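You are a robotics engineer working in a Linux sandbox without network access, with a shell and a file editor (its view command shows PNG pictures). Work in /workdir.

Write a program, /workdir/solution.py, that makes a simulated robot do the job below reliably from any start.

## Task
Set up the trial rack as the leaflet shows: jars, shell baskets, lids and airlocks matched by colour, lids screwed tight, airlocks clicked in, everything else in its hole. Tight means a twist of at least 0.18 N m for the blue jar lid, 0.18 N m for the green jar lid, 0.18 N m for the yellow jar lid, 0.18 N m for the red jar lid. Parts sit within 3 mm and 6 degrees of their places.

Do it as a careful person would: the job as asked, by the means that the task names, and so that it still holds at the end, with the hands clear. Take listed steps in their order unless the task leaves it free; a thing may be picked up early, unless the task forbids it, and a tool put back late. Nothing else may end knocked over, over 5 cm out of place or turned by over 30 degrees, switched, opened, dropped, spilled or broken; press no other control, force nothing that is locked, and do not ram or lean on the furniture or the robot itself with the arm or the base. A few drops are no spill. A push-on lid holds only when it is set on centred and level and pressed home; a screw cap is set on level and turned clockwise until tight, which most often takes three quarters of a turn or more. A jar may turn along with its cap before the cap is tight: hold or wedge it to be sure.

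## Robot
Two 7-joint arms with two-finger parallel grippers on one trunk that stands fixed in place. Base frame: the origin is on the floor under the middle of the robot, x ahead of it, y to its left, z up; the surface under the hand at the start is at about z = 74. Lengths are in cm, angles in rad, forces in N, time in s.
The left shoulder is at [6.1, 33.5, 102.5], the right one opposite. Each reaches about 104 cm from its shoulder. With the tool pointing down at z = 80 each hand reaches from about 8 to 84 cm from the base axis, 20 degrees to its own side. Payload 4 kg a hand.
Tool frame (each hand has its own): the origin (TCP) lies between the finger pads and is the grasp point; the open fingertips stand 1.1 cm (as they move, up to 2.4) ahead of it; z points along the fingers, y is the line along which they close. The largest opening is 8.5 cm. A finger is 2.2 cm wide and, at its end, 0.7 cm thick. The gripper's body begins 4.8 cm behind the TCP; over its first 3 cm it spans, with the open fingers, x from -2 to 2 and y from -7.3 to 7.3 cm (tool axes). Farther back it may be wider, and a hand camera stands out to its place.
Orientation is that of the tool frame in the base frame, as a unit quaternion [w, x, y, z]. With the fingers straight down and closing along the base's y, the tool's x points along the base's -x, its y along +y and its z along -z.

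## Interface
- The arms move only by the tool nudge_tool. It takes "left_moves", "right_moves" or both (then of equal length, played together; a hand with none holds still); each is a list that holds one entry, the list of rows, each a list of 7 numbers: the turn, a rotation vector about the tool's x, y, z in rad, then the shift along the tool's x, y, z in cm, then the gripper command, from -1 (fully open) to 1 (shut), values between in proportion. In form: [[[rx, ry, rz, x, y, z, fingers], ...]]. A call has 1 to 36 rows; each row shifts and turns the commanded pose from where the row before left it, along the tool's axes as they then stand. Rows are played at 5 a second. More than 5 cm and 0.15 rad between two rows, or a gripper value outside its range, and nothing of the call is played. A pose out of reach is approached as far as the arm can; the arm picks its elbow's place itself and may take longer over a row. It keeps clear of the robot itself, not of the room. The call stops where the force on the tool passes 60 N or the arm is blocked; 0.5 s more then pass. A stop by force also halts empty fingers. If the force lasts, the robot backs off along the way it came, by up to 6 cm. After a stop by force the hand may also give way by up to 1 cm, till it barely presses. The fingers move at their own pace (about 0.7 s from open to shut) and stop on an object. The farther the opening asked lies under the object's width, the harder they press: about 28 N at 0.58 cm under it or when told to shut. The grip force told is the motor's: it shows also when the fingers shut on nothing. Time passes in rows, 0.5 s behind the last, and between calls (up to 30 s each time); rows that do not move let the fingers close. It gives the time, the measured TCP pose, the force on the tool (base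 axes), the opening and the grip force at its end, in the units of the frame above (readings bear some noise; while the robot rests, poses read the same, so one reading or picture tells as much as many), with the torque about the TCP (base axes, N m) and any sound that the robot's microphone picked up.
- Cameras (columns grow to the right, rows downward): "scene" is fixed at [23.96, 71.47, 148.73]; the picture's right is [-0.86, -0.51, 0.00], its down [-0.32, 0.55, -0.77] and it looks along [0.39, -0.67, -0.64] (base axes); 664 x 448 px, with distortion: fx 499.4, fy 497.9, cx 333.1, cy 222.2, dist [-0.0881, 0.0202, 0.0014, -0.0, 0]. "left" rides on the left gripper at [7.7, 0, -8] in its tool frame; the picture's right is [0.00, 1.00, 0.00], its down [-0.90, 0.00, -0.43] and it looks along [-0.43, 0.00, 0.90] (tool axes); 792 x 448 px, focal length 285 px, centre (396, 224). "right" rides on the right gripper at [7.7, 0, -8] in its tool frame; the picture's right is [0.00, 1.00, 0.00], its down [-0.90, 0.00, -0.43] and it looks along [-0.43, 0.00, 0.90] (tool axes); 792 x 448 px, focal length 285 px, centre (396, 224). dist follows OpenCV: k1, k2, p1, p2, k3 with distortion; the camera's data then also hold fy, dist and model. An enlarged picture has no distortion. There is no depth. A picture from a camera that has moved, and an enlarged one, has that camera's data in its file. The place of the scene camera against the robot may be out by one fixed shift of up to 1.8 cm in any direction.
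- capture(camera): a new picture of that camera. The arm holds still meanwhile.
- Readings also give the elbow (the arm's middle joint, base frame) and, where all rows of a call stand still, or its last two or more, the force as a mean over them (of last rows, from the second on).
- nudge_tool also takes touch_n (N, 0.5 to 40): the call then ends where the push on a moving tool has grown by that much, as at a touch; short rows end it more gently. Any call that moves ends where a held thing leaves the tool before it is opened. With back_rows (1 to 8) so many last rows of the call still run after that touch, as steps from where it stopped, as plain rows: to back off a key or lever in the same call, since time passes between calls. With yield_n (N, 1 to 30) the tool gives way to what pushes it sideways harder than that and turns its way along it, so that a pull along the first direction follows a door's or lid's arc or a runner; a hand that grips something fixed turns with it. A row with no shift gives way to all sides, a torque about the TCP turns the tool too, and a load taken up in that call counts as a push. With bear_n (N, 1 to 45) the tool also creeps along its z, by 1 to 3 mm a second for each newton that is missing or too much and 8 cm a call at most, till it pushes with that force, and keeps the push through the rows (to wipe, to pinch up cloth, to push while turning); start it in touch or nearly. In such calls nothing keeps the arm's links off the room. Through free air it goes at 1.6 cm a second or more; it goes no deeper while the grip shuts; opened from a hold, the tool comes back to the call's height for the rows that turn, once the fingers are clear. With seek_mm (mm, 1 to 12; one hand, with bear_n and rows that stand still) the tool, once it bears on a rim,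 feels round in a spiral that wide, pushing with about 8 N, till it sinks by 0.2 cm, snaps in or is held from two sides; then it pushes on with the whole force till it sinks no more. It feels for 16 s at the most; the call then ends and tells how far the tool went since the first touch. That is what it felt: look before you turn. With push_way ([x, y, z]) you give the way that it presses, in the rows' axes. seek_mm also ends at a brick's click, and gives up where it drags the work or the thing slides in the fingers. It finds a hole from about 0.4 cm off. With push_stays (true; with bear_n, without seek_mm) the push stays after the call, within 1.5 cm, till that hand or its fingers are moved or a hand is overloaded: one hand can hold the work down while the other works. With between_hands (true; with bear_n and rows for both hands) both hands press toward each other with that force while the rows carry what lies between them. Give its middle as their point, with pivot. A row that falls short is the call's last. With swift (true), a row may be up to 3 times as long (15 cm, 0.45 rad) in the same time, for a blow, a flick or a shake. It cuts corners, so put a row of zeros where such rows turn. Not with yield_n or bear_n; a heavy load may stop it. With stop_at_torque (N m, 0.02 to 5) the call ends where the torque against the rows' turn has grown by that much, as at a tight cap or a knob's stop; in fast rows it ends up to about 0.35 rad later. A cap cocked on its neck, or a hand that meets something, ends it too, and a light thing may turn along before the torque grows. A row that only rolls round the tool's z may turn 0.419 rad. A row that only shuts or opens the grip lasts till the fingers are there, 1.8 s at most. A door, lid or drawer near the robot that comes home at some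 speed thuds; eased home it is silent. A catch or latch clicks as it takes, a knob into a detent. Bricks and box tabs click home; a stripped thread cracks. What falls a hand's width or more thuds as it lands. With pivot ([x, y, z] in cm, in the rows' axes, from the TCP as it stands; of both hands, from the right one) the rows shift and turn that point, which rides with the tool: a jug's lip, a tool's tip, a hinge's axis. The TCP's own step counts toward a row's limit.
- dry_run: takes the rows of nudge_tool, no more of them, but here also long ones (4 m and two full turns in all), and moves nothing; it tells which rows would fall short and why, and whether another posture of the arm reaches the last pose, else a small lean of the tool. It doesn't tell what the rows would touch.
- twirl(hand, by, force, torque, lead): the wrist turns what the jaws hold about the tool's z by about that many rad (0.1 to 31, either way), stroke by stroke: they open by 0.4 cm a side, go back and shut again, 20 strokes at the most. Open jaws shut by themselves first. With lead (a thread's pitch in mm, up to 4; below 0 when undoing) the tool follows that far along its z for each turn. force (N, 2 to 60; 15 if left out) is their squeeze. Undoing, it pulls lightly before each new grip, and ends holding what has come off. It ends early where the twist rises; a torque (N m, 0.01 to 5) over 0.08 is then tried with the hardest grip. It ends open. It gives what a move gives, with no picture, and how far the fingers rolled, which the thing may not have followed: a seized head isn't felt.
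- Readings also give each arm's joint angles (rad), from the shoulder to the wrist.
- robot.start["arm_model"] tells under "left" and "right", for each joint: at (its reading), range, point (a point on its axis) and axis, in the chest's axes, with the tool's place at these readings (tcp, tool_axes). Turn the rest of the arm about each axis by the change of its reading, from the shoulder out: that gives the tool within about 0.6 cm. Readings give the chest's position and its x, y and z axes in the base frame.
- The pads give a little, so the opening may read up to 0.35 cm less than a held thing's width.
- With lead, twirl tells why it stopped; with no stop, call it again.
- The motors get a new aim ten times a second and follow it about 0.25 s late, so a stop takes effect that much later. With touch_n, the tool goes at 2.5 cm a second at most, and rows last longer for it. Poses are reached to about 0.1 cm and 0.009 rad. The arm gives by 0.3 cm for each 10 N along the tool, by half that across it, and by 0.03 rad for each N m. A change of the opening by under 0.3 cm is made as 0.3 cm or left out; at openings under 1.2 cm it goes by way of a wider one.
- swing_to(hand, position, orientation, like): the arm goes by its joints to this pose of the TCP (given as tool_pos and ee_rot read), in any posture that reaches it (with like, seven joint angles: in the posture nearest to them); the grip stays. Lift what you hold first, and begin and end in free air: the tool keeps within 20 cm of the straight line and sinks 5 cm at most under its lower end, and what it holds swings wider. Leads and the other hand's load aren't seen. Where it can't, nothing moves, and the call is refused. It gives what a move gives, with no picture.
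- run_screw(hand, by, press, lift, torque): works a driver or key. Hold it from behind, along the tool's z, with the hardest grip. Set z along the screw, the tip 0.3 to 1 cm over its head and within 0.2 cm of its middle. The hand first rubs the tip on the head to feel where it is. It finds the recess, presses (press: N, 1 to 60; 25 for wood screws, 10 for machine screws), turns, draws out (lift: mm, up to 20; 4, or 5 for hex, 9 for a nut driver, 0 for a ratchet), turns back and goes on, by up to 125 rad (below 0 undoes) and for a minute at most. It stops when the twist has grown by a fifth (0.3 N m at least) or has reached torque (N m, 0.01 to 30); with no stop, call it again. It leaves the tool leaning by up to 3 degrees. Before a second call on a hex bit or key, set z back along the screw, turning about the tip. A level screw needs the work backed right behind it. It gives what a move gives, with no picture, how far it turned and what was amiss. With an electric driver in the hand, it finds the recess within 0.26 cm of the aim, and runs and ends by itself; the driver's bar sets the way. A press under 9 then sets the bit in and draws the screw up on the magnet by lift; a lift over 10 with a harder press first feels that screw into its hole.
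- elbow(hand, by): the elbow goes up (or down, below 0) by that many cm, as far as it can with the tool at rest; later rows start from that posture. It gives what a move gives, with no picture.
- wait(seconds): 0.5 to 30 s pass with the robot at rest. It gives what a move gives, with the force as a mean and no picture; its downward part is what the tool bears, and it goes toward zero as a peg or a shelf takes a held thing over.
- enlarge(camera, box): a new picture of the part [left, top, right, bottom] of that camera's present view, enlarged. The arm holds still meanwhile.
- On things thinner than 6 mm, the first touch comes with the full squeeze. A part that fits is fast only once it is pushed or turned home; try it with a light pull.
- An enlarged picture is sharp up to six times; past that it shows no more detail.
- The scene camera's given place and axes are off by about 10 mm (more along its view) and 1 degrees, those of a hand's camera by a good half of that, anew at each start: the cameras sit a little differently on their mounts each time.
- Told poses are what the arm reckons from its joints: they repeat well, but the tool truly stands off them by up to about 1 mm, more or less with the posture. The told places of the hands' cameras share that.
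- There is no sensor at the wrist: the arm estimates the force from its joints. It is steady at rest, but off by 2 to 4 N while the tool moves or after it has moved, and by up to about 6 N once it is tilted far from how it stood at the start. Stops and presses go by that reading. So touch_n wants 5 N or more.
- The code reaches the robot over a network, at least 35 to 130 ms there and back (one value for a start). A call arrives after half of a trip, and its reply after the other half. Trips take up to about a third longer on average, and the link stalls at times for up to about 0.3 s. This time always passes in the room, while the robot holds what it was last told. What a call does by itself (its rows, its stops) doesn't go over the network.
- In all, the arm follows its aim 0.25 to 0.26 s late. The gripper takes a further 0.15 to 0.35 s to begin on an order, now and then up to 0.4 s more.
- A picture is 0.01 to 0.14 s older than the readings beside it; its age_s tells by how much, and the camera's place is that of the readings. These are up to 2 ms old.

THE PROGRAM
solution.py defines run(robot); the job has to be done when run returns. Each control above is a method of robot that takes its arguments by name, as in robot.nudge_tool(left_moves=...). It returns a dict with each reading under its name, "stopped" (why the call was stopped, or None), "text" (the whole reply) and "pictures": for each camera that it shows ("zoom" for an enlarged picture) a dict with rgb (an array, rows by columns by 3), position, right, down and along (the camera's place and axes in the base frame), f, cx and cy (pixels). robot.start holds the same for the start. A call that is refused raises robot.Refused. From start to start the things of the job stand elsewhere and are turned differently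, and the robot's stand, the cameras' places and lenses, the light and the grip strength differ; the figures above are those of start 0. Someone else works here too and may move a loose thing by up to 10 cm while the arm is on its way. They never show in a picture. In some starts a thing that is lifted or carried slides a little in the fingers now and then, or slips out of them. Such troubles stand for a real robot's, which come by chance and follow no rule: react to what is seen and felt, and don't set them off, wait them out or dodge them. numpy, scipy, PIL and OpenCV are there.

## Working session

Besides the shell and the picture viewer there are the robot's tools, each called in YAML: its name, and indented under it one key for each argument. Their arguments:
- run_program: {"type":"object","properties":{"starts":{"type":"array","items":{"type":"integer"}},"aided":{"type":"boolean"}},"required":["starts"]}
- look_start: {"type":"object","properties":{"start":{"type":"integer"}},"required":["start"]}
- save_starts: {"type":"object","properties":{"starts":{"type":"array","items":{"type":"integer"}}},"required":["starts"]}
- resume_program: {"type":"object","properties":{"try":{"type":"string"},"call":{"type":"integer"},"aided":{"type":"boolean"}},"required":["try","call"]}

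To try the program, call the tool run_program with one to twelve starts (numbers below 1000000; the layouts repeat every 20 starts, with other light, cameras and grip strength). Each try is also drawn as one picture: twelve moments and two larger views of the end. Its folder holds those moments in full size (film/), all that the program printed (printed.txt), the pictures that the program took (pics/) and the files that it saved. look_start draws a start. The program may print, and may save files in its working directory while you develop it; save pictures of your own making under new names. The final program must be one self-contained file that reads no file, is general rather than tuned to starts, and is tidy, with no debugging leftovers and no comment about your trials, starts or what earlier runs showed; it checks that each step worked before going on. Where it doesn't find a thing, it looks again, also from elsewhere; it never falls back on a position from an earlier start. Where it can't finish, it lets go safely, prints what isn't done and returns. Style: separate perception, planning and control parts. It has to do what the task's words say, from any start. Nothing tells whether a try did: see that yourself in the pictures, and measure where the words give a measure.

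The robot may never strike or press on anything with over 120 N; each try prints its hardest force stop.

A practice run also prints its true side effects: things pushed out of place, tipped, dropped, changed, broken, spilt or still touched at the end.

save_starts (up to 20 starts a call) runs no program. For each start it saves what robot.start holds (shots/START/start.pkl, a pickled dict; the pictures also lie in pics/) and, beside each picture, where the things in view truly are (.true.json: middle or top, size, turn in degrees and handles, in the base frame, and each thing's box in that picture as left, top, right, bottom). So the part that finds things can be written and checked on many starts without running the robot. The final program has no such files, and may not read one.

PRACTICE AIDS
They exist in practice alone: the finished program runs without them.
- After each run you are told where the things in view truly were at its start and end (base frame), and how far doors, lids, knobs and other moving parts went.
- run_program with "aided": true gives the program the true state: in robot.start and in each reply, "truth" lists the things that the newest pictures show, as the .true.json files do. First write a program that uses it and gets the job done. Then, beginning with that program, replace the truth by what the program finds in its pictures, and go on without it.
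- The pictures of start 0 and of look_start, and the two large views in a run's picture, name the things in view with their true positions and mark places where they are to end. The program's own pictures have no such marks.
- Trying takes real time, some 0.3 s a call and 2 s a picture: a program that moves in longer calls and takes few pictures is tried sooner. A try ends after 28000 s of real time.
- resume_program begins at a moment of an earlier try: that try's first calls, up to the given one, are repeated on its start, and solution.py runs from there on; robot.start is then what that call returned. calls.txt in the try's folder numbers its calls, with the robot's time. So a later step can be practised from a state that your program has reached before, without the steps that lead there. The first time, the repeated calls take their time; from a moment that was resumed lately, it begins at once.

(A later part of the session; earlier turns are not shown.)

```bash
cd /workdir && sed -n 420,830p solution.py
```

```text
                            (*(label + [across / 4, 3.6, 0]), PLAIN), (*(label + [across / 4, -3.6, 0]), PLAIN)]
        for kind, radius in ((BOTTLE, 2.2), (FUNNEL, 0.6), (CUP, 1.8)):
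            angles = np.linspace(0, 2 * np.pi, int(radius * 14), endpoint=False)
            out = np.c_[np.cos(angles), np.sin(angles), 0 * angles]
            borders.append(Edges(self.HOLES[kind] + radius * out, np.cross(Z, out), -out, np.full(len(out), ANY)))
        self.borders = Edges.joined(borders)
        patches = np.array(patches)
        self.patches, self.patch_paints = patches[:, :3], patches[:, 3].astype(int)
        self.patch_normals = np.tile(Z, (len(patches), 1))

    def edges(self, eye):
        return self.borders

    @classmethod
    def floor(cls, points):
        """Height of the rack, the board or the table under points of the rack's frame, in that frame."""
        on_rack = np.all(np.abs(points[..., :2]) < cls.HALF, -1)
        low, high = cls.BOARD_CORNERS[:, :2]
        on_board = np.all((points[..., :2] > low) & (points[..., :2] < high), -1)
        return np.select([on_rack, on_board], [cls.TOP, cls.BOARD], cls.TABLE) - cls.TOP


class Gripper:
    """The hand in the tool frame, as blocks of eight corners each."""

    MAX_OPENING, FOCAL = 8.5, 285.0
    CAMERA = pose([7.73, 0, -8.04], [[0, -0.9027, -0.4303], [1, 0, 0], [0, -0.4303, 0.9027]])

    @staticmethod
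    def tip(opening):
        """How far the fingertips stand ahead of the TCP."""
        return np.sqrt(5.7 ** 2 - (opening / 2 - 0.62) ** 2) - 3.29

    @staticmethod
    def _block(*ends):
        """From two rectangles, each given by its x range, y range and z."""
        return np.array([[[(x, y, z) for y in ys] for x in xs] for xs, ys, z in ends], float)

    @classmethod
    def fingers(cls, opening):
        half, tip = opening / 2, cls.tip(opening)
        pad, back, link = (half, half + 0.75), (half, half + 1.4), (half - 0.2, half + 3.0)
        one = np.array([cls._block(((-0.85, 0.85), pad, tip), ((-1.1, 1.1), pad, tip - 0.35)),
                        cls._block(((-1.1, 1.1), pad, tip - 0.35), ((-1.1, 1.1), pad, tip - 3.8)),
                        cls._block(((-0.7, 0.7), back, tip - 0.6), ((-0.7, 0.7), back, tip - 3.8)),
                        cls._block(((-1.4, 1.4), back, tip - 3.7), ((-1.9, 1.9), link, tip - 4.6)),
                        cls._block(((-1.9, 1.9), link, tip - 4.6), ((-1.9, 1.9), (0.4, 5.4 + half / 3), -8.8))])
        return np.concatenate([one, one * [1, -1, 1]])

    @classmethod
    def body(cls):
        boxes = (((-2, 2), 4.2, -10, -4.8), ((-3.6, 3.6), 3.6, -20, -10), ((6.6, 10), 1.5, -11, -7.4),
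                 ((3.6, 7), 1.0, -12.5, -9), ((3.5, 8), 4.6, -16.5, -13.5), ((-5.3, -2.8), 1.5, -11.8, -8.2),
                 ((-4.4, 4.4), 4.4, -36, -20))
        return np.array([cls._block((xs, (-y, y), back), (xs, (-y, y), front)) for xs, y, back, front in boxes])

    @classmethod
    @functools.lru_cache(maxsize=None)
    def skin(cls, opening, grip_width):
        """Points on the hand's surface, with the fingers as long as they get when they shut to the grip's width,
        and the room that each point should have to spare."""
        fingers = cls.fingers(opening)
        fingers[[0, 5], 0, ..., 2] = cls.tip(grip_width)
        fingers[[0, 5], 1, ..., 2] = fingers[[1, 6], 0, ..., 2] = cls.tip(grip_width) - 0.35
        spacings = [0.6, 0.7, 0.8, 1.1, 1.6] * 2 + [2.2, 2.4, 1.3, 1.8, 1.8, 1.8, 3.5]
        points, spare = [], []
        for corners, spacing in zip(np.concatenate([fingers, cls.body()]), spacings):
            counts = [2 + int(np.linalg.norm(np.diff(corners, axis=k), axis=-1).max() / spacing) for k in range(3)]
            shares = combinations(*(np.linspace(0, 1, count) for count in counts))
            shares = shares[np.any(shares % 1 == 0, axis=1)]
            points.append(np.einsum("ni,nj,nk,ijkx->nx", *(np.c_[1 - share, share] for share in shares.T), corners))
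            spare.append(np.full(len(shares), 0.4 * max(spacing - 0.8, 0)))
        return np.concatenate(points), np.concatenate(spare)

# ======================================================================================================
# Perception
# ======================================================================================================

def label_pixels(rgb, balance):
    """Sorts the pixels by their colour; balance holds the camera's gains for red, green and blue."""
    red, green, blue = cv2.split(cv2.GaussianBlur(rgb, (0, 0), 0.6) * balance + 4)
    warm, cool = np.log(red / green), np.log(blue / green)
    light = np.maximum(np.maximum(red, green), blue)
    tests = (
        (BLACK, (light < 20) | ((light < 48) & (np.hypot(warm - 0.05, cool + 0.08) < 0.27))),
        (BLUE, (cool - warm > 0.15) & (cool > 0.08)),
        (GREEN, warm < -0.1 - 0.25 * np.maximum(cool + 0.35, 0)),
        (PINK, (warm > 0.3) & (cool > 0.02)),
        (RED, (warm > 0.95) & (cool > -0.62)),
        (ROSY, (warm + 0.7 * cool > 0.44) & (cool > -0.5)),
        (ORANGE, (warm > 0.76) & (cool < -0.6)),
        (YELLOW, (warm < 0.4) & (cool < -0.45 - 1.3 * np.maximum(warm, 0.1))),
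        (AMBER, cool < -0.2 - 1.6 * np.maximum(warm, 0.4)),
        (WHITE, (warm < 0.2) & (cool > -0.36) & (blue > 138)),
        (PALE, (warm < 0.2) & (cool > -0.36)),
    )
    return np.select([test for _, test in tests], [label for label, _ in tests], WOOD).astype(np.uint8)


def wood_balance(pictures):
    """Gains that give the wood, which fills most of these pictures, its usual colour."""
    pixels = np.concatenate([rgb[:250:3, ::3].reshape(-1, 3) for rgb in pictures])
    return (np.array([140, 96, 57]) / np.median(pixels, axis=0)).astype(np.float32)


def likelihood_table():
    """How much a pixel's label speaks for (above zero) or against a face of each paint."""
    table = np.full((ANY + 1, HIDDEN + 1), -0.4, np.float32)
    table[:, WOOD] = -1
    for label in range(BLUE, HIDDEN):
        table[label, label] = 1
    for paint, label, value in ((RED, ROSY, 0.8), (PINK, ROSY, 0.6), (RED, ORANGE, 0.2), (ORANGE, RED, 0.3),
                                (BLUE, BLACK, 0.2), (GREEN, BLACK, 0), (RED, BLACK, 0), (BLACK, PALE, 0.2),
                                (YELLOW, AMBER, 0.5), (AMBER, YELLOW, 0.3), (AMBER, WOOD, -0.25), (ORANGE, WOOD, -0.5),
                                (PALE, WOOD, -0.5), (PALE, WHITE, 1), (WHITE, PALE, 0)):
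        table[paint, label] = value
    for paint, wood, pale in ((CREAM, 0.02, 0.1), (MESH, -0.15, 0.4), (GLASS, -0.15, 0.25), (PLAIN, 0.3, 0.3)):
        table[paint] = -0.5 if paint == PLAIN else -0.05
        table[paint, WOOD], table[paint, [PALE, WHITE]] = wood, pale
    table[CREAM, WHITE] = 0.3
    table[NOT_WHITE] = 0
    table[NOT_WHITE, [PALE, WHITE]] = -0.4, -1
    table[ANY] = table[:, HIDDEN] = 0
    return table


LIKELIHOOD = likelihood_table()


@dataclass
class Shot:
    """A picture of a hand's camera, with that camera's told pose, the tool's, and hulls around the robot's parts."""
    hand: str
    picture: dict
    told: np.ndarray
    tool: np.ndarray
    hulls: np.ndarray


class View:
    """A shot with its pixels sorted by colour, and its camera's true pose."""

    def __init__(self, shot, balance, mount):
        self.hand, self.told, self.tool, self.hulls = shot.hand, shot.told, shot.tool, shot.hulls
        self.focal, self.centre = shot.picture["f"], np.array([shot.picture["cx"], shot.picture["cy"]]) - 0.5
        self.rgb = np.ascontiguousarray(shot.picture["rgb"], np.uint8)
        self.all_labels = label_pixels(self.rgb.astype(np.float32), balance)
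        self.all_labels[[0, -1]] = self.all_labels[:, [0, -1]] = HIDDEN
        self.set_mount(mount)

    def set_mount(self, mount):
        """Takes over how the camera truly sits against its told place, and blanks out the robot."""
        self.camera, self.labels = self.told @ mount, self.all_labels.copy()
        for hull in self.hulls:
            self.blank(hull, 5)

    def blank(self, points, margin, only=None):
        """Hides the pixels within the outline of some points, or just those with certain labels."""
        local = (points - self.eye) @ self.camera[:3, :3]
        if local[:, 2].max() < 2:
            return
        outline = cv2.convexHull(self.pixels(np.maximum(local, [-np.inf, -np.inf, 0.4])).round().astype(np.int32))
        mask = cv2.fillConvexPoly(np.zeros_like(self.labels), outline, 1)
        mask = cv2.polylines(mask, [outline], True, 1, 2 * margin) > 0
        self.labels[mask if only is None else mask & np.isin(self.labels, only)] = HIDDEN

    def blank_wide_patches(self, labels, area):
        """Hides the patches of these labels that are larger than this area, if they lie at the rack's height."""
        count, patches = cv2.connectedComponents(np.isin(self.all_labels, labels).astype(np.uint8))
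        rows, columns = np.nonzero(patches)
        rays = np.c_[(np.c_[columns, rows] - self.centre) / self.focal, np.ones(len(rows))]
        depths = (self.eye[2] - Rack.TOP) / np.maximum(-rays @ self.camera[2, :3], 0.3)
        areas = np.bincount(patches[rows, columns], (depths / self.focal) ** 2 / np.linalg.norm(rays, axis=1), count)
        self.labels[(areas > area)[patches]] = HIDDEN

    def variant(self, labels=None, frame=np.eye(4)):
        """A copy with other labels, or carried along by a frame."""
        other = copy.copy(self)
        other.labels = (self.labels if labels is None else labels).copy()
        other.camera, other.tool = frame @ self.camera, frame @ self.tool
        return other

    @property
    def eye(self):
        return self.camera[:3, 3]

    def project(self, points):
        return self.pixels((points - self.eye) @ self.camera[:3, :3])

    def pixels(self, local):
        return local[..., :2] * (self.focal / np.maximum(local[..., 2:], 0.01)) + self.centre

    def index(self, pixels):
        return tuple(np.clip(pixels[..., 1 - k] + 0.5, 0, size - 1).astype(np.intp)
                     for k, size in enumerate(self.labels.shape))

    def label_at(self, pixels):
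        return self.labels[self.index(pixels)]

    def shows(self, points):
        return self.label_at(self.project(points)) != HIDDEN


@dataclass(eq=False)
class Thing:
    """Something with a model, a label for its OWN paint, and a pose once it is found."""
    name: str
    model: object
    own: int = ANY
    kind: Kind = None
    colour: str = None
    pose: np.ndarray = None
    last_pose: np.ndarray = None

    def lose(self):
        self.last_pose, self.pose = self.pose, None

    def paints(self, paints):
        return np.where(paints == OWN, self.own, paints)

    @property
    def middle(self):
        return apply(self.pose, [self.model.middle])[0]

    def at(self, place):
        return replace(self, pose=place)

    def reversed(self):
        return self.at(self.pose @ pose(2 * self.kind.reversed_about * Z, turn(np.pi * X)))


def colour_scores(thing, poses, views):
    """How well the pictures' colours bear out each of a stack of poses: an area, summed over the views."""
    model, total = thing.model, np.zeros(len(poses))
    table, patches = LIKELIHOOD[thing.paints(model.patch_paints)], model.patches.astype(np.float32)
    for view in views:
        local = (inverse(view.camera) @ poses).astype(np.float32)
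        pixels = view.pixels(patches @ np.swapaxes(local[:, :3, :3], 1, 2) + local[:, None, :3, 3])
        shown = np.maximum(unit(inverse(local)[:, :3, 3] - model.middle) @ model.patch_normals.T, 0)
        total += np.sum(shown * table[np.arange(len(patches)), view.label_at(pixels)], 1)
    return total


@dataclass
class Evidence:
    """What edges tell about a twist of a thing: normal equations, and how many of the edges fit."""
    matrix: np.ndarray
    vector: np.ndarray
    fitting: float = 0
    expected: float = 0

    def __add__(self, other):
        return Evidence(*(a + b for a, b in zip(vars(self).values(), vars(other).values())))

    def blurred(self, spread):
        """The same, allowing for an unknown twist of this size that is common to all of the edges."""
        damping = np.linalg.inv(np.eye(6) + self.matrix * np.square(spread))
        return Evidence(damping @ self.matrix, damping @ self.vector, self.fitting, self.expected)

    @property
    def support(self):
        return self.fitting / (self.expected + 4)


def in_sight(points, eye, blockers):
    seen, ways = np.ones(len(points), bool), unit(points - eye)
    for other in blockers:
        near = seen & (np.linalg.norm(np.cross(other.middle - eye, ways), axis=1) < other.model.radius)
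        if near.any():
            back = inverse(other.pose)
            seen[near] = ~other.model.hides(apply(back, points[near]), apply(back, [eye])[0], 0.12)
    return seen


def visible_edges(thing, view, blockers, glass=False):
    edges = thing.model.edges(apply(inverse(thing.pose), [view.eye])[0])
    rot = thing.pose[:3, :3]
    edges = Edges(apply(thing.pose, edges.points), edges.along @ rot.T, edges.inward @ rot.T,
                  thing.paints(edges.paints))
    edges = edges.only(view.shows(edges.points) & (glass | (edges.paints != GLASS)))
    return edges.only(in_sight(edges.points, view.eye, blockers))


def colour_share(thing, views, blockers):
    """How much of what the views should show of a thing's own colour they do show."""
    shape, matches = thing.model, [np.ones(2)]
    for view in views:
        eye = apply(inverse(thing.pose), [view.eye])[0]
        facing = (shape.patch_paints == OWN) & (np.sum(unit(shape.patch_normals) * unit(eye - shape.patches), 1) > 0.2)
        points = apply(thing.pose, shape.patches[facing & ~shape.hides(shape.patches, eye, -0.09)])
        labels = view.label_at(view.project(points))[in_sight(points, view.eye, blockers)]
        matches.append(LIKELIHOOD[thing.own, labels[labels != HIDDEN]] >= 0)
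    return np.concatenate(matches).mean()


def picture_normals(edges, view):
    """The ways across the edges in a picture, away from their painted side."""
    at = view.project(edges.points)
    along, inward = (view.project(edges.points + 0.01 * unit(way)) - at for way in (edges.along, edges.inward))
    normals = unit(along[:, ::-1] * [1, -1])
    return normals * np.where(np.sum(normals * inward, 1) > 0, -1, 1)[:, None]


def outline_scorer(thing, views, blockers):
    """A function that tells how well the steps in the pictures bear out each of some poses near the thing's own."""
    outlines = [(view, visible_edges(thing, view, blockers)) for view in views]

    def scores(poses):
        total = np.zeros(len(poses))
        for view, edges in outlines:
            at = view.project(apply(poses @ inverse(thing.pose), edges.points))
            across = 2 * picture_normals(edges, view)
            inner, outer = view.index(at - across), view.index(at + across)
            step = np.linalg.norm(view.rgb[inner].astype(np.float32) - view.rgb[outer], axis=-1)
            match = [LIKELIHOOD[edges.paints, view.labels[side]].clip(-0.5, 0.5) for side in (inner, outer)]
            merit = (np.sqrt(step / 12) * (0.3 + match[0] - match[1])).clip(0, 1)
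            hidden = (view.labels[inner] == HIDDEN) | (view.labels[outer] == HIDDEN)
            total += (np.where(hidden, 0.3, merit).sum(1) + 4) / (len(edges.points) + 8)
        return total
    return scores


def trace_edges(edges, view, reach):
    """Looks across each edge for the step that the picture shows there.

    Gives the edges' normals in the picture, the offsets along them in pixels (nan: none found), and which edges
    could not be found even at their true place, since they lie against the same colour or against something hidden.
    """
    at, normals = view.project(edges.points), picture_normals(edges, view)
    steps = np.arange(-reach - 3, reach + 3.1, 0.5)
    grid = (at[:, None] + steps[:, None] * normals[:, None]).astype(np.float32)
    side = (0.7 * normals[:, None, ::-1] * [1, -1]).astype(np.float32)
    strips = [cv2.remap(view.rgb, grid + k * side, None, cv2.INTER_CUBIC) for k in (-1, 0, 1)]
    colours = np.mean(strips, axis=0, dtype=np.float32)
    slope = np.linalg.norm(ndimage.gaussian_filter1d(colours, 1.2, axis=1, order=1), axis=2)
    exact = np.linalg.norm(ndimage.gaussian_filter1d(colours.clip(1) ** 2.2, 1.2, axis=1, order=1), axis=2)
    labels = view.label_at(grid)
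    match = LIKELIHOOD[edges.paints[:, None], labels].clip(-0.5, 0.5)
    drop = ndimage.correlate1d(match, np.r_[np.ones(5), np.zeros(1), -np.ones(5)] / 5, axis=1)
    clear = ndimage.maximum_filter1d(labels, 9, axis=1) != HIDDEN
    peak = (exact >= np.roll(exact, 1, 1)) & (exact > np.roll(exact, -1, 1)) & (np.abs(steps) <= reach)
    merit = np.sqrt(slope) * (0.3 + drop) * (peak & clear & (slope > 1.5)) * np.exp(-(steps / reach) ** 2)
    rows, best = np.arange(len(at)), merit.argmax(1)
    before, top, after = (exact[rows, np.clip(best + k, 0, len(steps) - 1)] for k in (-1, 0, 1))
    offsets = steps[best] + 0.25 * (after - before) / np.maximum(2 * top - before - after, 1e-6)
    offsets[merit[rows, best] < 0.1] = np.nan
    return normals, offsets, np.minimum(merit[rows, best], 1.5) / 1.5, clear[:, len(steps) // 2]


def edge_evidence(thing, view, blockers, reach):
    edges = visible_edges(thing, view, blockers)
    if len(edges.points) == 0:
        return Evidence(np.zeros((6, 6)), np.zeros(6))
    normals, offsets, trust, clear = trace_edges(edges, view, reach)
    found = np.isfinite(offsets)
    local = (edges.points[found] - view.eye) @ view.camera[:3, :3]
    pull = np.c_[normals[found], -np.sum(normals[found] * local[:, :2], 1) / local[:, 2]] * view.focal / local[:, 2:]
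    pull = pull @ view.camera[:3, :3].T
    jacobian = np.c_[pull, np.cross(edges.points[found] - thing.middle, pull)]
    weights = trust[found] / (1 + (offsets[found] / (0.25 * reach)) ** 2) / 0.6 ** 2
    fitting = np.abs(offsets) < 1.3
    return Evidence(jacobian.T * weights @ jacobian, jacobian.T * weights @ offsets[found],
                    fitting.sum(), (fitting | clear).sum())


def spread(shift, tilt, lift=None, yaw=None):
    return np.array([shift, shift, shift if lift is None else lift, tilt, tilt, tilt if yaw is None else yaw])


POSTURE_ERROR = spread(0.04, 0.0015)       # by which the camera stands off its reckoned place, anew in each posture


def fit_edges(thing, views, blockers, doubt, reaches=(5, 3, 2, 2)):
    """The pose that lays a thing's edges on those of the pictures, within the doubt of its present pose."""
    place, weight = thing.pose, np.diag(1 / doubt ** 2) if doubt.ndim == 1 else np.linalg.inv(doubt)
    for reach in reaches:
        total = Evidence(weight, weight @ twist_between(place, thing.pose, thing.model.middle))
        for view in views:
            total += edge_evidence(thing.at(place), view, blockers, reach).blurred(POSTURE_ERROR)
        place = moved(place, np.linalg.solve(total.matrix, total.vector), thing.model.middle)
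    return place, total


def climb(scorer, poses, about, scatter, rounds, rng, settle=None, count=120):
    """Improves a stack of poses by trying ever closer neighbours of the best ones; gives the best and its score."""
    for k in range(rounds + 1):
        poses = settle(poses) if settle else poses
        scores = scorer(poses)
        order = np.argsort(-scores)[:8]
        best = poses[order]
        twists = rng.normal(size=(count, 6)) * scatter * 0.7 ** k * rng.uniform(0.2, 1, (count, 1))
        poses = np.concatenate([best, moved(best[rng.integers(len(best), size=count)], twists, about)])
    return best[0], scores[order[0]]


def climb_colours(thing, poses, views, *manner):
    return climb(lambda tries: colour_scores(thing, tries, views), poses, thing.model.middle, *manner)


def find_rack(rack, views, rng):
    """Searches the whole table for the rack's row of labels."""
    grid = combinations(np.arange(35, 86, 1.2), np.arange(-36, 37, 2.0), np.arange(-0.6, 0.61, 0.1))
    poses = pose(np.c_[grid[:, :2], np.full(len(grid), Rack.TOP)], turn(grid[:, 2:] * Z))
    scores = np.concatenate([colour_scores(rack, part, views) for part in np.array_split(poses, 20)])
    place, score = climb_colours(rack, poses[np.argsort(-scores)[:8]], views, spread(0.8, 0, 0, 0.05), 5, rng)
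    return place if score > 14 else None


def sight_rack(rack, view, rng, roughly):
    """The rack's pose as one view alone shows it, and the evidence for it."""
    if roughly:
```

```bash
cd /workdir && sed -n 830,1130p solution.py
```

```text
    if roughly:
        rack = rack.at(climb_colours(rack, rack.pose[None], [view], spread(1.0, 0, 0.5, 0.02), 6, rng)[0])
    doubt, reaches = (spread(0.6, 0.015), (6, 4, 3, 2, 2)) if roughly else (spread(0.2, 0.005), (3, 2, 2))
    place, _ = fit_edges(rack, [view], [], doubt, reaches)
    return place, edge_evidence(rack.at(place), view, [], 2).blurred(POSTURE_ERROR)


def anchored(view, rack, blockers):
    """The view, set right by the rack's edges in it; this takes out most of the error of the arm's posture."""
    parts = [other for other in blockers if other.kind]
    place, evidence = fit_edges(rack, [view], parts, spread(0.15, 0.002), (6, 4, 3, 2))
    return view.variant(frame=rack.pose @ inverse(place)) if evidence.support > 0.6 else view


def calibrate(rack, views, rng):
    """Fits the rack's pose, and the way that each camera sits on its mount, to the rack's edges in many views."""
    mounts = {hand: np.eye(4) for hand in HANDS}
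    weight = 1 / np.r_[spread(30, 0.001, 0.06, 1), spread(0.6, 0.012, 1.0), spread(0.6, 0.012, 1.0)] ** 2
    for roughly in (True, True, False):
        sightings = []
        for view in views:
            place, evidence = sight_rack(rack, view, rng, roughly)
            if evidence.support > 0.65 and evidence.fitting > (120 if roughly else 40):
                sightings.append((view, inverse(view.camera) @ place, evidence))
        for _ in range(3):
            level = pose([0, 0, Rack.TOP], turn(rotvec_of(rack.pose[:3, :3]) * Z))
            wanted = [twist_between(rack.pose, level, 0 * X) * [0, 0, 1, 1, 1, 0]]
            wanted += [twist_between(mounts[hand], np.eye(4), 0 * X) for hand in HANDS]
            matrix, vector = np.diag(weight), weight * np.concatenate(wanted)
            for view, seen, evidence in sightings:
                camera, rot, first = view.told @ mounts[view.hand], view.told[:3, :3], 6 + 6 * HANDS.index(view.hand)
                link = np.eye(6, 18)
                lever = np.cross(rot.T, rack.middle - camera[:3, 3]).T
                link[:, first:first + 6] = -np.block([[rot, lever], [0 * rot, rot]])
                matrix += link.T @ evidence.matrix @ link
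                vector += link.T @ evidence.matrix @ twist_between(rack.pose, camera @ seen, 0 * X)
            twists = np.linalg.solve(matrix, vector).reshape(3, 6)
            rack = rack.at(moved(rack.pose, twists[0], 0 * X))
            mounts = {hand: moved(mounts[hand], twist, 0 * X) for hand, twist in zip(HANDS, twists[1:])}
        for view in views:
            view.set_mount(mounts[view.hand])
    return rack.pose, mounts, min(sum(view.hand == hand for view, _, _ in sightings) for hand in HANDS)


def find_leaflet(leaflet, rack, views, rng):
    """The leaflet stands somewhere behind the rack."""
    count = 2000
    feet = apply(rack.pose, rng.uniform([8, -45, 0], [40, 45, 0], (count, 3))) + (Rack.TABLE - Rack.TOP) * Z
    poses = pose(feet, turn(rng.uniform(-0.9, 0.9, (count, 1)) * Z) @ turn(Leaflet.LEAN * Y))
    best = np.argsort(-colour_scores(leaflet, poses, views[::2]))[:30]
    place, score = climb_colours(leaflet, poses[best], views, spread(3, 0, 0, 0.12), 8, rng)
    return fit_edges(leaflet.at(place), views, [], spread(1.0, 0.02, 0.1), (8, 6, 4, 3))[0] if score > 300 else None


class Finder:
    """Looks for loose parts in a set of views, after blanking out what is accounted for."""

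    # How likely it is that a part rests at a tilt.
    TILT_ODDS = ((0, 1.15), (0.02, 1), (0.35, 1), (0.6, 0.6), (1.1, 0.6), (1.35, 1), (1.9, 1), (np.pi, 0.85))

    def __init__(self, views, scene, rng):
        self.views, self.rack, self.leaflet, self.rng = views, scene.rack, scene.leaflet, rng
        self.unexplained, self.known = {view: view.variant() for view in views}, list(scene.fixtures)
        corners = combinations((-4.4, 2.7), (-2.9, 2.9), [0])
        for view in self.unexplained.values():
            view.blank_wide_patches([YELLOW], 150)
            view.blank_wide_patches([WHITE], 45)
            if self.leaflet.pose is not None:
                view.blank(apply(self.leaflet.pose, self.leaflet.model.borders.points), 3, only=[WHITE])
            for colour, pocket in Rack.POCKETS.items():
                printed = [COLOUR_LABEL[colour], ROSY, ORANGE, AMBER, WHITE]
                view.blank(apply(self.rack.pose, pocket + corners), 2, only=printed)
        for thing in scene.located():
            self._account_for(thing)

    def _account_for(self, thing):
        shape = thing.model
        coloured = shape.vertices[[k + step for k, paint in enumerate(shape.paints) if paint == OWN for step in (0, 1)]]
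        for view in self.unexplained.values():
            view.blank(apply(thing.pose, coloured.reshape(-1, 3)), 2, only=np.flatnonzero(LIKELIHOOD[thing.own] > 0))
            view.blank(apply(thing.pose, shape.skin), 1, only=[PALE, WHITE])
        self.known.append(thing)

    def _views_at(self, point):
        return [self.unexplained[view] for view in nearest_views(self.views, point)]

    def _votes(self, label, pixels):
        """For each point of a grid, how much the views agree that it shows this colour."""
        hits = misses = 0
        for view, at in zip(self.unexplained.values(), pixels):
            matching = (LIKELIHOOD[label] > 0.4)[view.labels].astype(np.uint8)
            patches = cv2.morphologyEx(matching, cv2.MORPH_OPEN, np.ones((2, 2)))
            seen = view.variant(np.where(cv2.dilate(patches, np.ones((9, 9))), label, view.labels)).label_at(at)
            hits, misses = hits + (seen == label), misses + (seen == WOOD)
        agreement = np.where(hits >= min(2, len(self.views)), hits / (hits + 1.5 * misses + 1), 0)
        return ndimage.gaussian_filter(agreement, 0.7)

    def _guesses(self, thing, spot):
        """The best poses about a spot, standing and otherwise, each with its score."""
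        views, shape = self._views_at(spot), thing.model
        anchor = shape.patches[shape.patch_paints == OWN].mean(0)
        for upright, count in ((True, 200), (False, 900)):
            tilts = np.zeros(count) if upright else self.rng.choice([0.9, 1.45, 1.57, 1.57, 1.57, np.pi], count)
            rots = turn(self.rng.uniform(0, 2 * np.pi, (count, 1)) * Z) @ turn(tilts[:, None] * Y)
            anchors = anchor + self.rng.uniform(0, not upright, (count, 1)) * (shape.middle - anchor)
            poses = pose(spot + self.rng.normal(size=(count, 3)) - np.einsum("nij,nj->ni", rots, anchors), rots)
            scatter = spread(0.9, 0 if upright else 0.3, yaw=0.4)
            place, score = climb_colours(thing, poses, views, scatter, 4, self.rng, self._settled(thing), 60)
            yield score / max(len(views), 3), thing.at(place)

    def _settled(self, thing):
        """Keeps poses out of the table, and from floating far over what lies under them."""
        def settle(poses):
            lowest = (thing.model.skin @ poses[:, 2, :3].T).min(0) + poses[:, 2, 3]
            under = Rack.floor(apply(inverse(self.rack.pose), poses[:, :3, 3]) * [0.8, 0.9, 1]) + Rack.TOP
            return shifted(poses, (np.clip(lowest, Rack.TABLE - 0.1, under + 2.0) - lowest)[:, None] * Z)
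        return settle

    def _variants(self, thing, scatter, settle=None):
        """Fitted poses near the thing's own, which the colours alone can't tell apart."""
        views = self._views_at(thing.middle)
        variants = [thing.at(climb_colours(thing, thing.pose[None], views, scatter, 4, self.rng, settle, 80)[0])]
        if thing.kind.reversed_about:
            variants = [each for each in (variants[0], variants[0].reversed()) if each.pose[2, 2] > -0.45]
        return [each.at(fit_edges(each, nearest_views(self.views, each.middle), self.known, spread(0.5, 0.15))[0])
                for each in variants]

    def _judge(self, thing):
        """Support for a pose by edges and colours, and the thing at that pose once it is fitted."""
        views = nearest_views(self.views, thing.middle)
        place, evidence = locate(thing, views, self.known)
        colours = colour_scores(thing, place[None], self._views_at(thing.middle))[0] / max(len(views), 3)
        merit = colours * evidence.support * outline_strength(thing.at(place), views, self.known) ** 2
        likely = np.interp(angle_between(place[:3, 2], Z), *zip(*self.TILT_ODDS))
        credible = evidence.support > 0.68 and merit > 0.45
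        return merit * likely * credible, right_way_round(thing.at(place), views, self.known, 1.0)

    def _identify(self, things, spot):
        guesses = [guess for thing in things for guess in self._guesses(thing, spot)]
        guesses.sort(key=lambda guess: -guess[0])
        verdicts = [self._judge(variant) for score, guess in guesses[:3] if score > max(0.8, 0.65 * guesses[0][0])
                    for variant in self._variants(guess, spread(0.3, 0.1), self._settled(guess))]
        merit, thing = max(verdicts, key=lambda verdict: verdict[0], default=(0, None))
        return thing if merit > 0 else None

    def confirm(self, thing, places):
        """The thing's fitted pose, if it is at or near one of these places."""
        guesses = [thing.at(place) for place in places]
        guesses += [variant for guess in guesses for variant in self._variants(guess, spread(0.8, 0.12))]
        merit, thing = max(map(self._judge, guesses), key=lambda verdict: verdict[0], default=(0, None))
        if merit > 0:
            self._account_for(thing)
            return thing.pose
        return None

    def search(self, things, low, high):
        """Gives poses for those of the things that are found between two corners."""
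        grid = np.stack(np.meshgrid(*(np.arange(a, b, 0.9) for a, b in zip(low, high)), indexing="ij"), -1)
        pixels = [view.project(grid.astype(np.float32)).astype(np.float32) for view in self.views]
        room = grid[..., 2] > Rack.TABLE
        if self.leaflet.pose is not None:
            room &= self.leaflet.model.distance(apply(inverse(self.leaflet.pose), grid)) > 1.8
        found = {}
        for label in sorted({thing.own for thing in things}):
            wanted, untried, misses = [thing for thing in things if thing.own == label], room.copy(), 0
            lately = [np.linalg.norm((grid - thing.last_pose[:3, 3])[..., :2], axis=-1) < 14 for thing in wanted
                      if thing.last_pose is not None]
            while wanted and misses < 5 + 5 * len(lately):
                votes = self._votes(label, pixels) * untried
                if votes.max() < 0.15:
                    break
                spot = grid[np.unravel_index((votes * (1 + np.any(lately, axis=0))).argmax(), votes.shape)]
                untried &= np.linalg.norm(grid - spot, axis=-1) > 2.5
                thing = self._identify(wanted, spot)
                if thing:
                    found[thing.name] = thing.pose
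                    wanted = [other for other in wanted if other.name != thing.name]
                    self._account_for(thing)
                misses += not thing
        return found


def nearest_views(views, point, count=6):
    showing = [view for view in views if view.shows(point)]
    return sorted(showing, key=lambda view: np.linalg.norm(view.eye - point))[:count]


def outline_strength(thing, views, blockers):
    """How strongly the pictures show all of a thing's edges, the faint ones of glass too."""
    strengths = [np.zeros(20)]
    for view in views:
        edges = visible_edges(thing, view, blockers, glass=True)
        if len(edges.points):
            _, offsets, trust, _ = trace_edges(edges, view, 2)
            strengths.append(np.where(np.abs(offsets) < 1.0, trust, 0))
    return np.concatenate(strengths).mean()


def glass_contrast(thing, views, blockers):
    """How much bluer the pictures are just inside the edges of a thing's glass than just outside of them."""
    steps = [np.zeros(5)]
    for view in views:
        edges = visible_edges(thing, view, blockers, glass=True)
        edges = edges.only(edges.paints == GLASS)
        across = picture_normals(edges, view) * view.focal / np.linalg.norm(thing.middle - view.eye)
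        at = view.project(edges.points)
        inner, outer = (view.rgb[view.index(at + offset * across)] + 4.0 for offset in (-0.3, 0.1))
        steps.append(np.log(inner[:, 2] / inner[:, 0] * outer[:, 0] / outer[:, 2]).clip(0, 0.3))
    return np.concatenate(steps).mean()


def right_way_round(thing, views, blockers, margin):
    """Only its glass tells which end of a fallen jar is which; it is reversed if that fits better by the margin."""
    fallen = thing.kind is JAR and thing.pose[2, 2] < 0.8
    if fallen and glass_contrast(thing.reversed(), views, blockers) > margin * glass_contrast(thing, views, blockers):
        return thing.reversed()
    return thing


def locate(thing, views, blockers):
    """Fits a thing's edges; where it proves to stand on the board or the table, it is set exactly so."""
    place, evidence = fit_edges(thing, views, blockers, spread(0.4, 0.12), (3, 2))
    for floor in (Rack.BOARD, Rack.TABLE):
        if place[2, 2] > np.cos(0.2) and abs(place[2, 3] - floor) < 0.45:
            level = moved(place, np.r_[0, 0, 0, swing(place[:3, 2], Z)], 1.6 * thing.model.middle)
            level[2, 3] = floor
            doubt = spread(0.3, 0.0005, 0.04, 0.15)
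            level, level_evidence = fit_edges(thing.at(level), views, blockers, doubt, (3, 2, 2))
            if level_evidence.support > evidence.support - 0.07:
                return level, level_evidence
    return place, evidence


def fit_held(thing, tool, views, blockers, rng):
    """A held part's pose and the support for it. It may have slid or swivelled between the pads, and sit askew."""
    back, askew = inverse(tool), thing.kind.askew
    slip, play = np.array([1, 0, 1, 0, 0.25, 0]), np.array([0, 0.03, 0, askew, 0, askew])
    thing, views = thing.at(back @ thing.pose), [view.variant(frame=back) for view in views]
    blockers, pivot = [other.at(back @ other.pose) for other in blockers], inverse(thing.pose)[2, 3] * Z
    link = np.eye(6)
    link[:3, 3:] = np.cross(np.eye(3), thing.middle - apply(thing.pose, [pivot])[0]).T
    doubt = link * (0.12 * slip + 0.5 * play + spread(0.05, 0.004)) ** 2 @ link.T
    tries = moved(thing.pose, rng.normal(size=(500, 6)) * 0.9 * slip, pivot)
    coloured, _ = climb_colours(thing, tries, views, 0.4 * slip, 5, rng)
    fits = [fit_edges(thing, views, blockers, doubt, (6, 4, 3, 2))]
    for guess in (thing.pose, coloured):
        tries = moved(guess, rng.normal(size=(4000, 6)) * (0.4 * slip + play) * rng.uniform(0.3, 1.2, (4000, 1)), pivot)
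        scorer = outline_scorer(thing.at(guess), views, blockers)
        outlined, _ = climb(scorer, tries, pivot, 0.2 * slip + 1.5 * play, 4, rng, count=500)
        fits.append(fit_edges(thing.at(outlined), views, blockers, doubt, (3, 2, 2)))

    def merit(place):
        seen = [edge_evidence(thing.at(place), view, blockers, 2) for view in views]
        ends = [0 * Z, thing.model.height * Z]
        return (outline_scorer(thing.at(place), views, blockers)(place[None])[0]
                + np.mean([np.log((each.fitting + 5) / (each.expected + 8)) for each in seen])
                - 0.16 * np.linalg.norm(apply(place, ends) - apply(thing.pose, ends), axis=1).max())

    place, evidence = max(fits, key=lambda fit: merit(fit[0]))
    return tool @ place, evidence.support


class Scene:
    """What is known of the things on the table. A part without a pose is not found yet, lost or in a hand."""

    def __init__(self, rng):
        self.rng = rng
        self.rack, self.leaflet, self.fixtures = Thing("rack", Rack()), Thing("leaflet", Leaflet()), []
        self.handled, self.fastened = set(), set()         # the latter: lids that are tight, airlocks that have clicked
        self.parts = [Thing(f"{colour} {kind.name}", kind.shape, COLOUR_LABEL[colour], kind, colour)
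                      for kind in (JAR, BASKET, LID, AIRLOCK) for colour in COLOURS]
        self.parts += [Thing(kind.name, kind.shape, own, kind)
                       for kind, own in ((FUNNEL, PINK), (BOTTLE, AMBER), (MARKER, WHITE), (CUP, ORANGE))]

    def set_rack(self, place):
        self.rack.pose = place
        self.fixtures = [Thing("fixture", shape, pose=place @ pose([*at, Rack.BOARD - Rack.TOP]))
                         for at, shape in Rack.FIXTURES]

    def located(self):
        return [part for part in self.parts if part.pose is not None]

    def solids(self, but=None):
        return self.fixtures + [part for part in self.located() if but is None or part.name != but.name]

    def below(self, part):
        """The part that has to be in its place before this one, if any."""
        kind = STANDS_ON.get(part.kind)
        return next((other for other in self.parts if other.kind is kind and other.colour == part.colour), None)

    def seat(self, part):
        """The pose in which a part belongs. Where it goes on another part, it follows that one's play in the pocket."""
        hole = Rack.POCKETS[part.colour] if part.colour else Rack.HOLES[part.kind]
        seat, below = self.rack.pose @ pose(hole + part.kind.seat * Z), self.below(part)
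        if below and self.is_seated(below):
            seat[:2, 3] = (seat[:2, 3] + 2 * below.middle[:2]) / 3
        return seat

    def height_over_seat(self, part):
        """For a part that stands upright in line with its seat; otherwise infinite."""
        if part.pose is None:
```

```bash
cd /workdir && sed -n 1,420p src/70_job.py
```

```text
# ======================================================================================================
# The job
# ======================================================================================================

class Job:
    """Works through the leaflet's steps. What is to be done next always follows from the scene as it was last seen."""

    MAX_ATTEMPTS = 7

    def __init__(self, robot):
        self.scene, self.body = Scene(np.random.default_rng(0)), Body(robot)
        self.planner = Planner(self.scene, self.body)
        self.lookout = Lookout(self.scene, self.body, self.planner)
        self.handler = Handler(self.scene, self.body, self.planner, self.lookout)
        self.attempts = Counter()

    def undone(self):
        return [part for part in self.scene.parts if not self.scene.is_done(part)]

    def due(self):
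        """The parts of the first step that can still be worked on."""
        undone = self.undone()
        open_parts = [part for part in undone
                      if self.attempts[part] < self.MAX_ATTEMPTS and self.scene.below(part) not in undone]
        return next(filter(None, ([part for part in open_parts if part.kind in step] for step in STEPS)), [])

    @contextlib.contextmanager
    def _trying(self, part, pick):
        """Lets the planner know if a pick ends in a mishap."""
        before = part.at(part.pose)
        try:
            yield
        except Mishap:
            self.planner.setbacks.append((before, pick))
            raise

    def _tighten(self, lid):
        self.attempts[lid] += 1
        screwing = next(self.planner.screwings(lid), None)
        if screwing:
            with self._trying(lid, screwing.pick):
                self.handler.screw_down(lid, screwing)

    def _press(self, part):
        self.attempts[part] += 1
        move = self.planner.best_move(part, self.planner.berth(part))
        if move:
            with self._trying(part, move.pick):
                self.handler.press_home(part, move.pick)

    def _transfer(self, parts):
        move = self.planner.next_move(parts)
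        self.attempts.update([move.part] if move and move.part in parts else parts)
        if not move:
            raise Mishap(f"there is no way to take up the {parts[0].name}")
        with self._trying(move.part, move.pick):
            self.handler.take(move.part, move.pick)
            self.handler.place(move.berth)

    def advance(self, parts):
        """Does one piece of work on one of the parts."""
        engaged = next(filter(self.scene.is_engaged, parts), None)
        located = [part for part in parts if part.pose is not None]
        if engaged and engaged.kind is LID and self.scene.is_seated(engaged):
            self._tighten(engaged)
        elif engaged:
            self._press(engaged)
        elif located:
            self._transfer(located)
        else:
            self.attempts.update(3 * parts)
            raise Mishap(f"the {parts[0].name} is not to be seen")
        self.handler.withdraw()

    def work(self):
        for hand in HANDS:
            self.lookout.park(hand)
        views = self.lookout.find_rack()
        if not views:
            print("The rack was not found.")
            return
        self.lookout.survey(views)
        while self.due():
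            try:
                self.advance(self.due())
                if not self.due():
                    self.lookout.survey()
            except Mishap as mishap:
                print(f"Looking again: {mishap}.")
                self.handler.recover()
                self.lookout.survey()


def run(robot):
    job = Job(robot)
    try:
        job.work()
    except robot.Refused as refusal:
        print(f"Stopping, since a call was refused: {refusal}")
        job.handler.recover()
    undone = [part.name for part in job.undone()]
    print("Not done: " + ", ".join(undone) + "." if undone else "The trial rack is set up.")
```

```bash
cd /workdir && sed -n 1130,1260p solution.py
```

```text
        if part.pose is None:
            return np.inf
        local = inverse(self.seat(part)) @ part.pose
        aside = np.linalg.norm(apply(local, [part.model.middle])[0, :2])
        in_line = aside < 0.3 and angle_between(local[:3, 2], Z) < 0.09
        return local[2, 3] if in_line else np.inf

    def is_seated(self, part):
        return -0.9 < self.height_over_seat(part) < 0.22

    def is_engaged(self, part):
        """Whether a part has gone into or onto what takes it, be it all the way or not."""
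        return -0.9 < self.height_over_seat(part) < part.kind.entry - part.kind.seat - 0.15

    def is_done(self, part):
        return part in self.fastened and self.is_engaged(part) if part.kind in (LID, AIRLOCK) else self.is_seated(part)

    def is_covered(self, part):
        return any(self.below(other) is part and self.is_engaged(other) for other in self.parts)

    def refit(self, part, views, doubt):
        """Makes a part's pose fit fresh views, if they show enough; it loses its pose if they don't bear it out."""
        others = self.solids(part)
        if sum(len(visible_edges(part, view, others).points) for view in views) < 12:
            return True
        tries = moved(part.pose, self.rng.normal(size=(1500, 6)) * 1.5 * doubt, part.model.middle)
        scorer = outline_scorer(part, views, others)
        outlined, _ = climb(scorer, tries, part.model.middle, 0.7 * doubt, 3, self.rng, count=300)
        for guess, reaches in ((part.pose, (8, 5, 3, 2, 2)), (outlined, (3, 2, 2))):
            place, evidence = fit_edges(part.at(guess), views, others, doubt, reaches)
            share = colour_share(part.at(place), views, others)
            if evidence.support > max(0.52, 1.15 - share) or (evidence.support > 0.6 and evidence.fitting > 100):
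                part.pose = right_way_round(part.at(place), views, others, 1.25).pose
                return True
        part.lose()
        return False

    def revise(self, views, parts):
        """Holds the parts' poses against fresh views. Those that are not there lose their pose, and are returned."""
        lost = []
        for part in parts:
            seen_in, others = nearest_views(views, part.middle), self.solids(part)
            place, evidence = fit_edges(part, seen_in, others, spread(0.25, 0.01, 0.1, 0.03), (5, 3, 2))
            share = colour_share(part, seen_in, others)
            outline_gone = evidence.expected > 30 and evidence.support < 0.5 and share < 0.7
            colour_gone = share < 0.3 and evidence.fitting < 50
            shift = np.linalg.norm(part.at(place).middle - part.middle)
            if outline_gone or colour_gone:
                lost.append(part)
            elif len(seen_in) > 2 and evidence.support > 0.75 and shift > 0.3:
                part.pose = locate(part.at(place), seen_in, others)[0]
        for part in lost:
            part.lose()
        return lost

    def is_complete(self):
        return all(thing.pose is not None for thing in (self.leaflet, *self.parts))

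    def update(self, views):
        """Checks what is known against views of the whole table, and searches them for the rest."""
        if self.leaflet.pose is None:
            self.leaflet.pose = find_leaflet(self.leaflet, self.rack, views, self.rng)
        self.revise(views, [part for part in self.located() if not self.is_covered(part)])
        missing = [part for part in self.parts if part.pose is None]
        if not missing:
            return
        finder, centre = Finder(views, self, self.rng), self.rack.pose[:3, 3]
        for part in missing:
            usual = [self.seat(part)] * (part in self.handled)
            usual += [self.rack.pose @ pose(Rack.MARKER_STAND)] * (part.kind is MARKER)
            part.pose = finder.confirm(part, usual + [part.last_pose] * (part.last_pose is not None))
        elsewhere = [part for part in missing if part.pose is None]
        found = finder.search(elsewhere, centre + [-30, -68, -4.3], centre + [28, 68, 8])
        for part in missing:
            part.pose = found.get(part.name, part.pose)
            if part.kind is MARKER and part.pose is not None and part.pose[0, 0] < 0:
                part.pose = spun(part.pose, [np.pi])[0]

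# ======================================================================================================
# Kinematics
# ======================================================================================================

class Kinematics:
    """One arm's joints, for stacks of postures at a time."""

    ELBOW_OUT = -0.6                                         # third joint of the preferred posture
    USABLE = np.array([[-2.7, 2.7], [-2.0, 2.0], [-2.7, 2.7], [0.2, 2.4], [-2.6, 2.6], [-1.95, 1.95], [-2.85, 2.85]])
    GIRTH = np.repeat([8.5, 12.0], 5)                        # room that the points of the skeleton need

    def __init__(self, hand, start):
        model = start["arm_model"][hand]
        chest = pose(start["chest position"], np.array(start["chest axes"]).T)
        self.side = SIDE[hand]
        self.at = np.array(model["at"])
        self.points = apply(chest, model["point"])
        self.axes = unit(np.array(model["axis"]) @ chest[:3, :3].T)
        self.tool = chest @ pose(model["tcp"], Rotation.from_matrix(np.array(model["tool_axes"]).T).as_matrix())
        self.shoulder = self.points[1]
        self.screws = np.zeros((7, 4, 4))
        self.screws[:, :3, :3] = np.cross(np.eye(3), self.axes[:, None])
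        self.screws[:, :3, 3] = np.cross(self.points, self.axes)

    def forward(self, joints):
        """Tool poses, and a point and the direction of each joint's axis."""
        angles = (joints - self.at)[..., None, None]
        frames = np.eye(4) + np.sin(angles) * self.screws + (1 - np.cos(angles)) * (self.screws @ self.screws)
        for k in range(1, 7):
            frames[:, k] = frames[:, k - 1] @ frames[:, k]
        rots = frames[..., :3, :3]
        return (frames[:, -1] @ self.tool, (rots @ self.points[..., None])[..., 0] + frames[..., :3, 3],
                (rots @ self.axes[..., None])[..., 0])

    def skeleton(self, joints):
        """Points along the forearm, and along the hand from the TCP back."""
        tools, points, _ = self.forward(joints)
        forearm = np.linspace(points[:, 3], points[:, 5], 5, axis=1)
        return np.hstack([forearm, apply(tools, np.outer(np.arange(5), -7.5 * Z))])

    def solve(self, goals):
        """Preferred postures for tool poses, and how far each keeps from the joints' usable ends (< 0: no)."""
        goals = goals.reshape(-1, 4, 4)
        joints = np.tile([0.0, 0.7, self.ELBOW_OUT, 1.1, 0.35, 1.4, 0.0], (len(goals), 1))
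        offset = goals[:, :3, 3] - 31 * goals[:, :3, 2] - self.shoulder
        joints[:, 0] = -self.side * np.arctan2(offset[:, 1], offset[:, 0]) - 0.3
        tools, _, axes = self.forward(joints)
        wanted = (turn(swing(goals[:, :3, 2], tools[:, :3, 2])) @ goals[:, :3, :1])[..., 0]
        joints[:, 6] = np.arctan2(np.sum(np.cross(tools[:, :3, 0], wanted) * axes[:, 6], 1),
                                  np.sum(tools[:, :3, 0] * wanted, 1))
        free = [0, 1, 3, 4, 5, 6]
        for _ in range(16):
            tools, points, axes = self.forward(joints)
```

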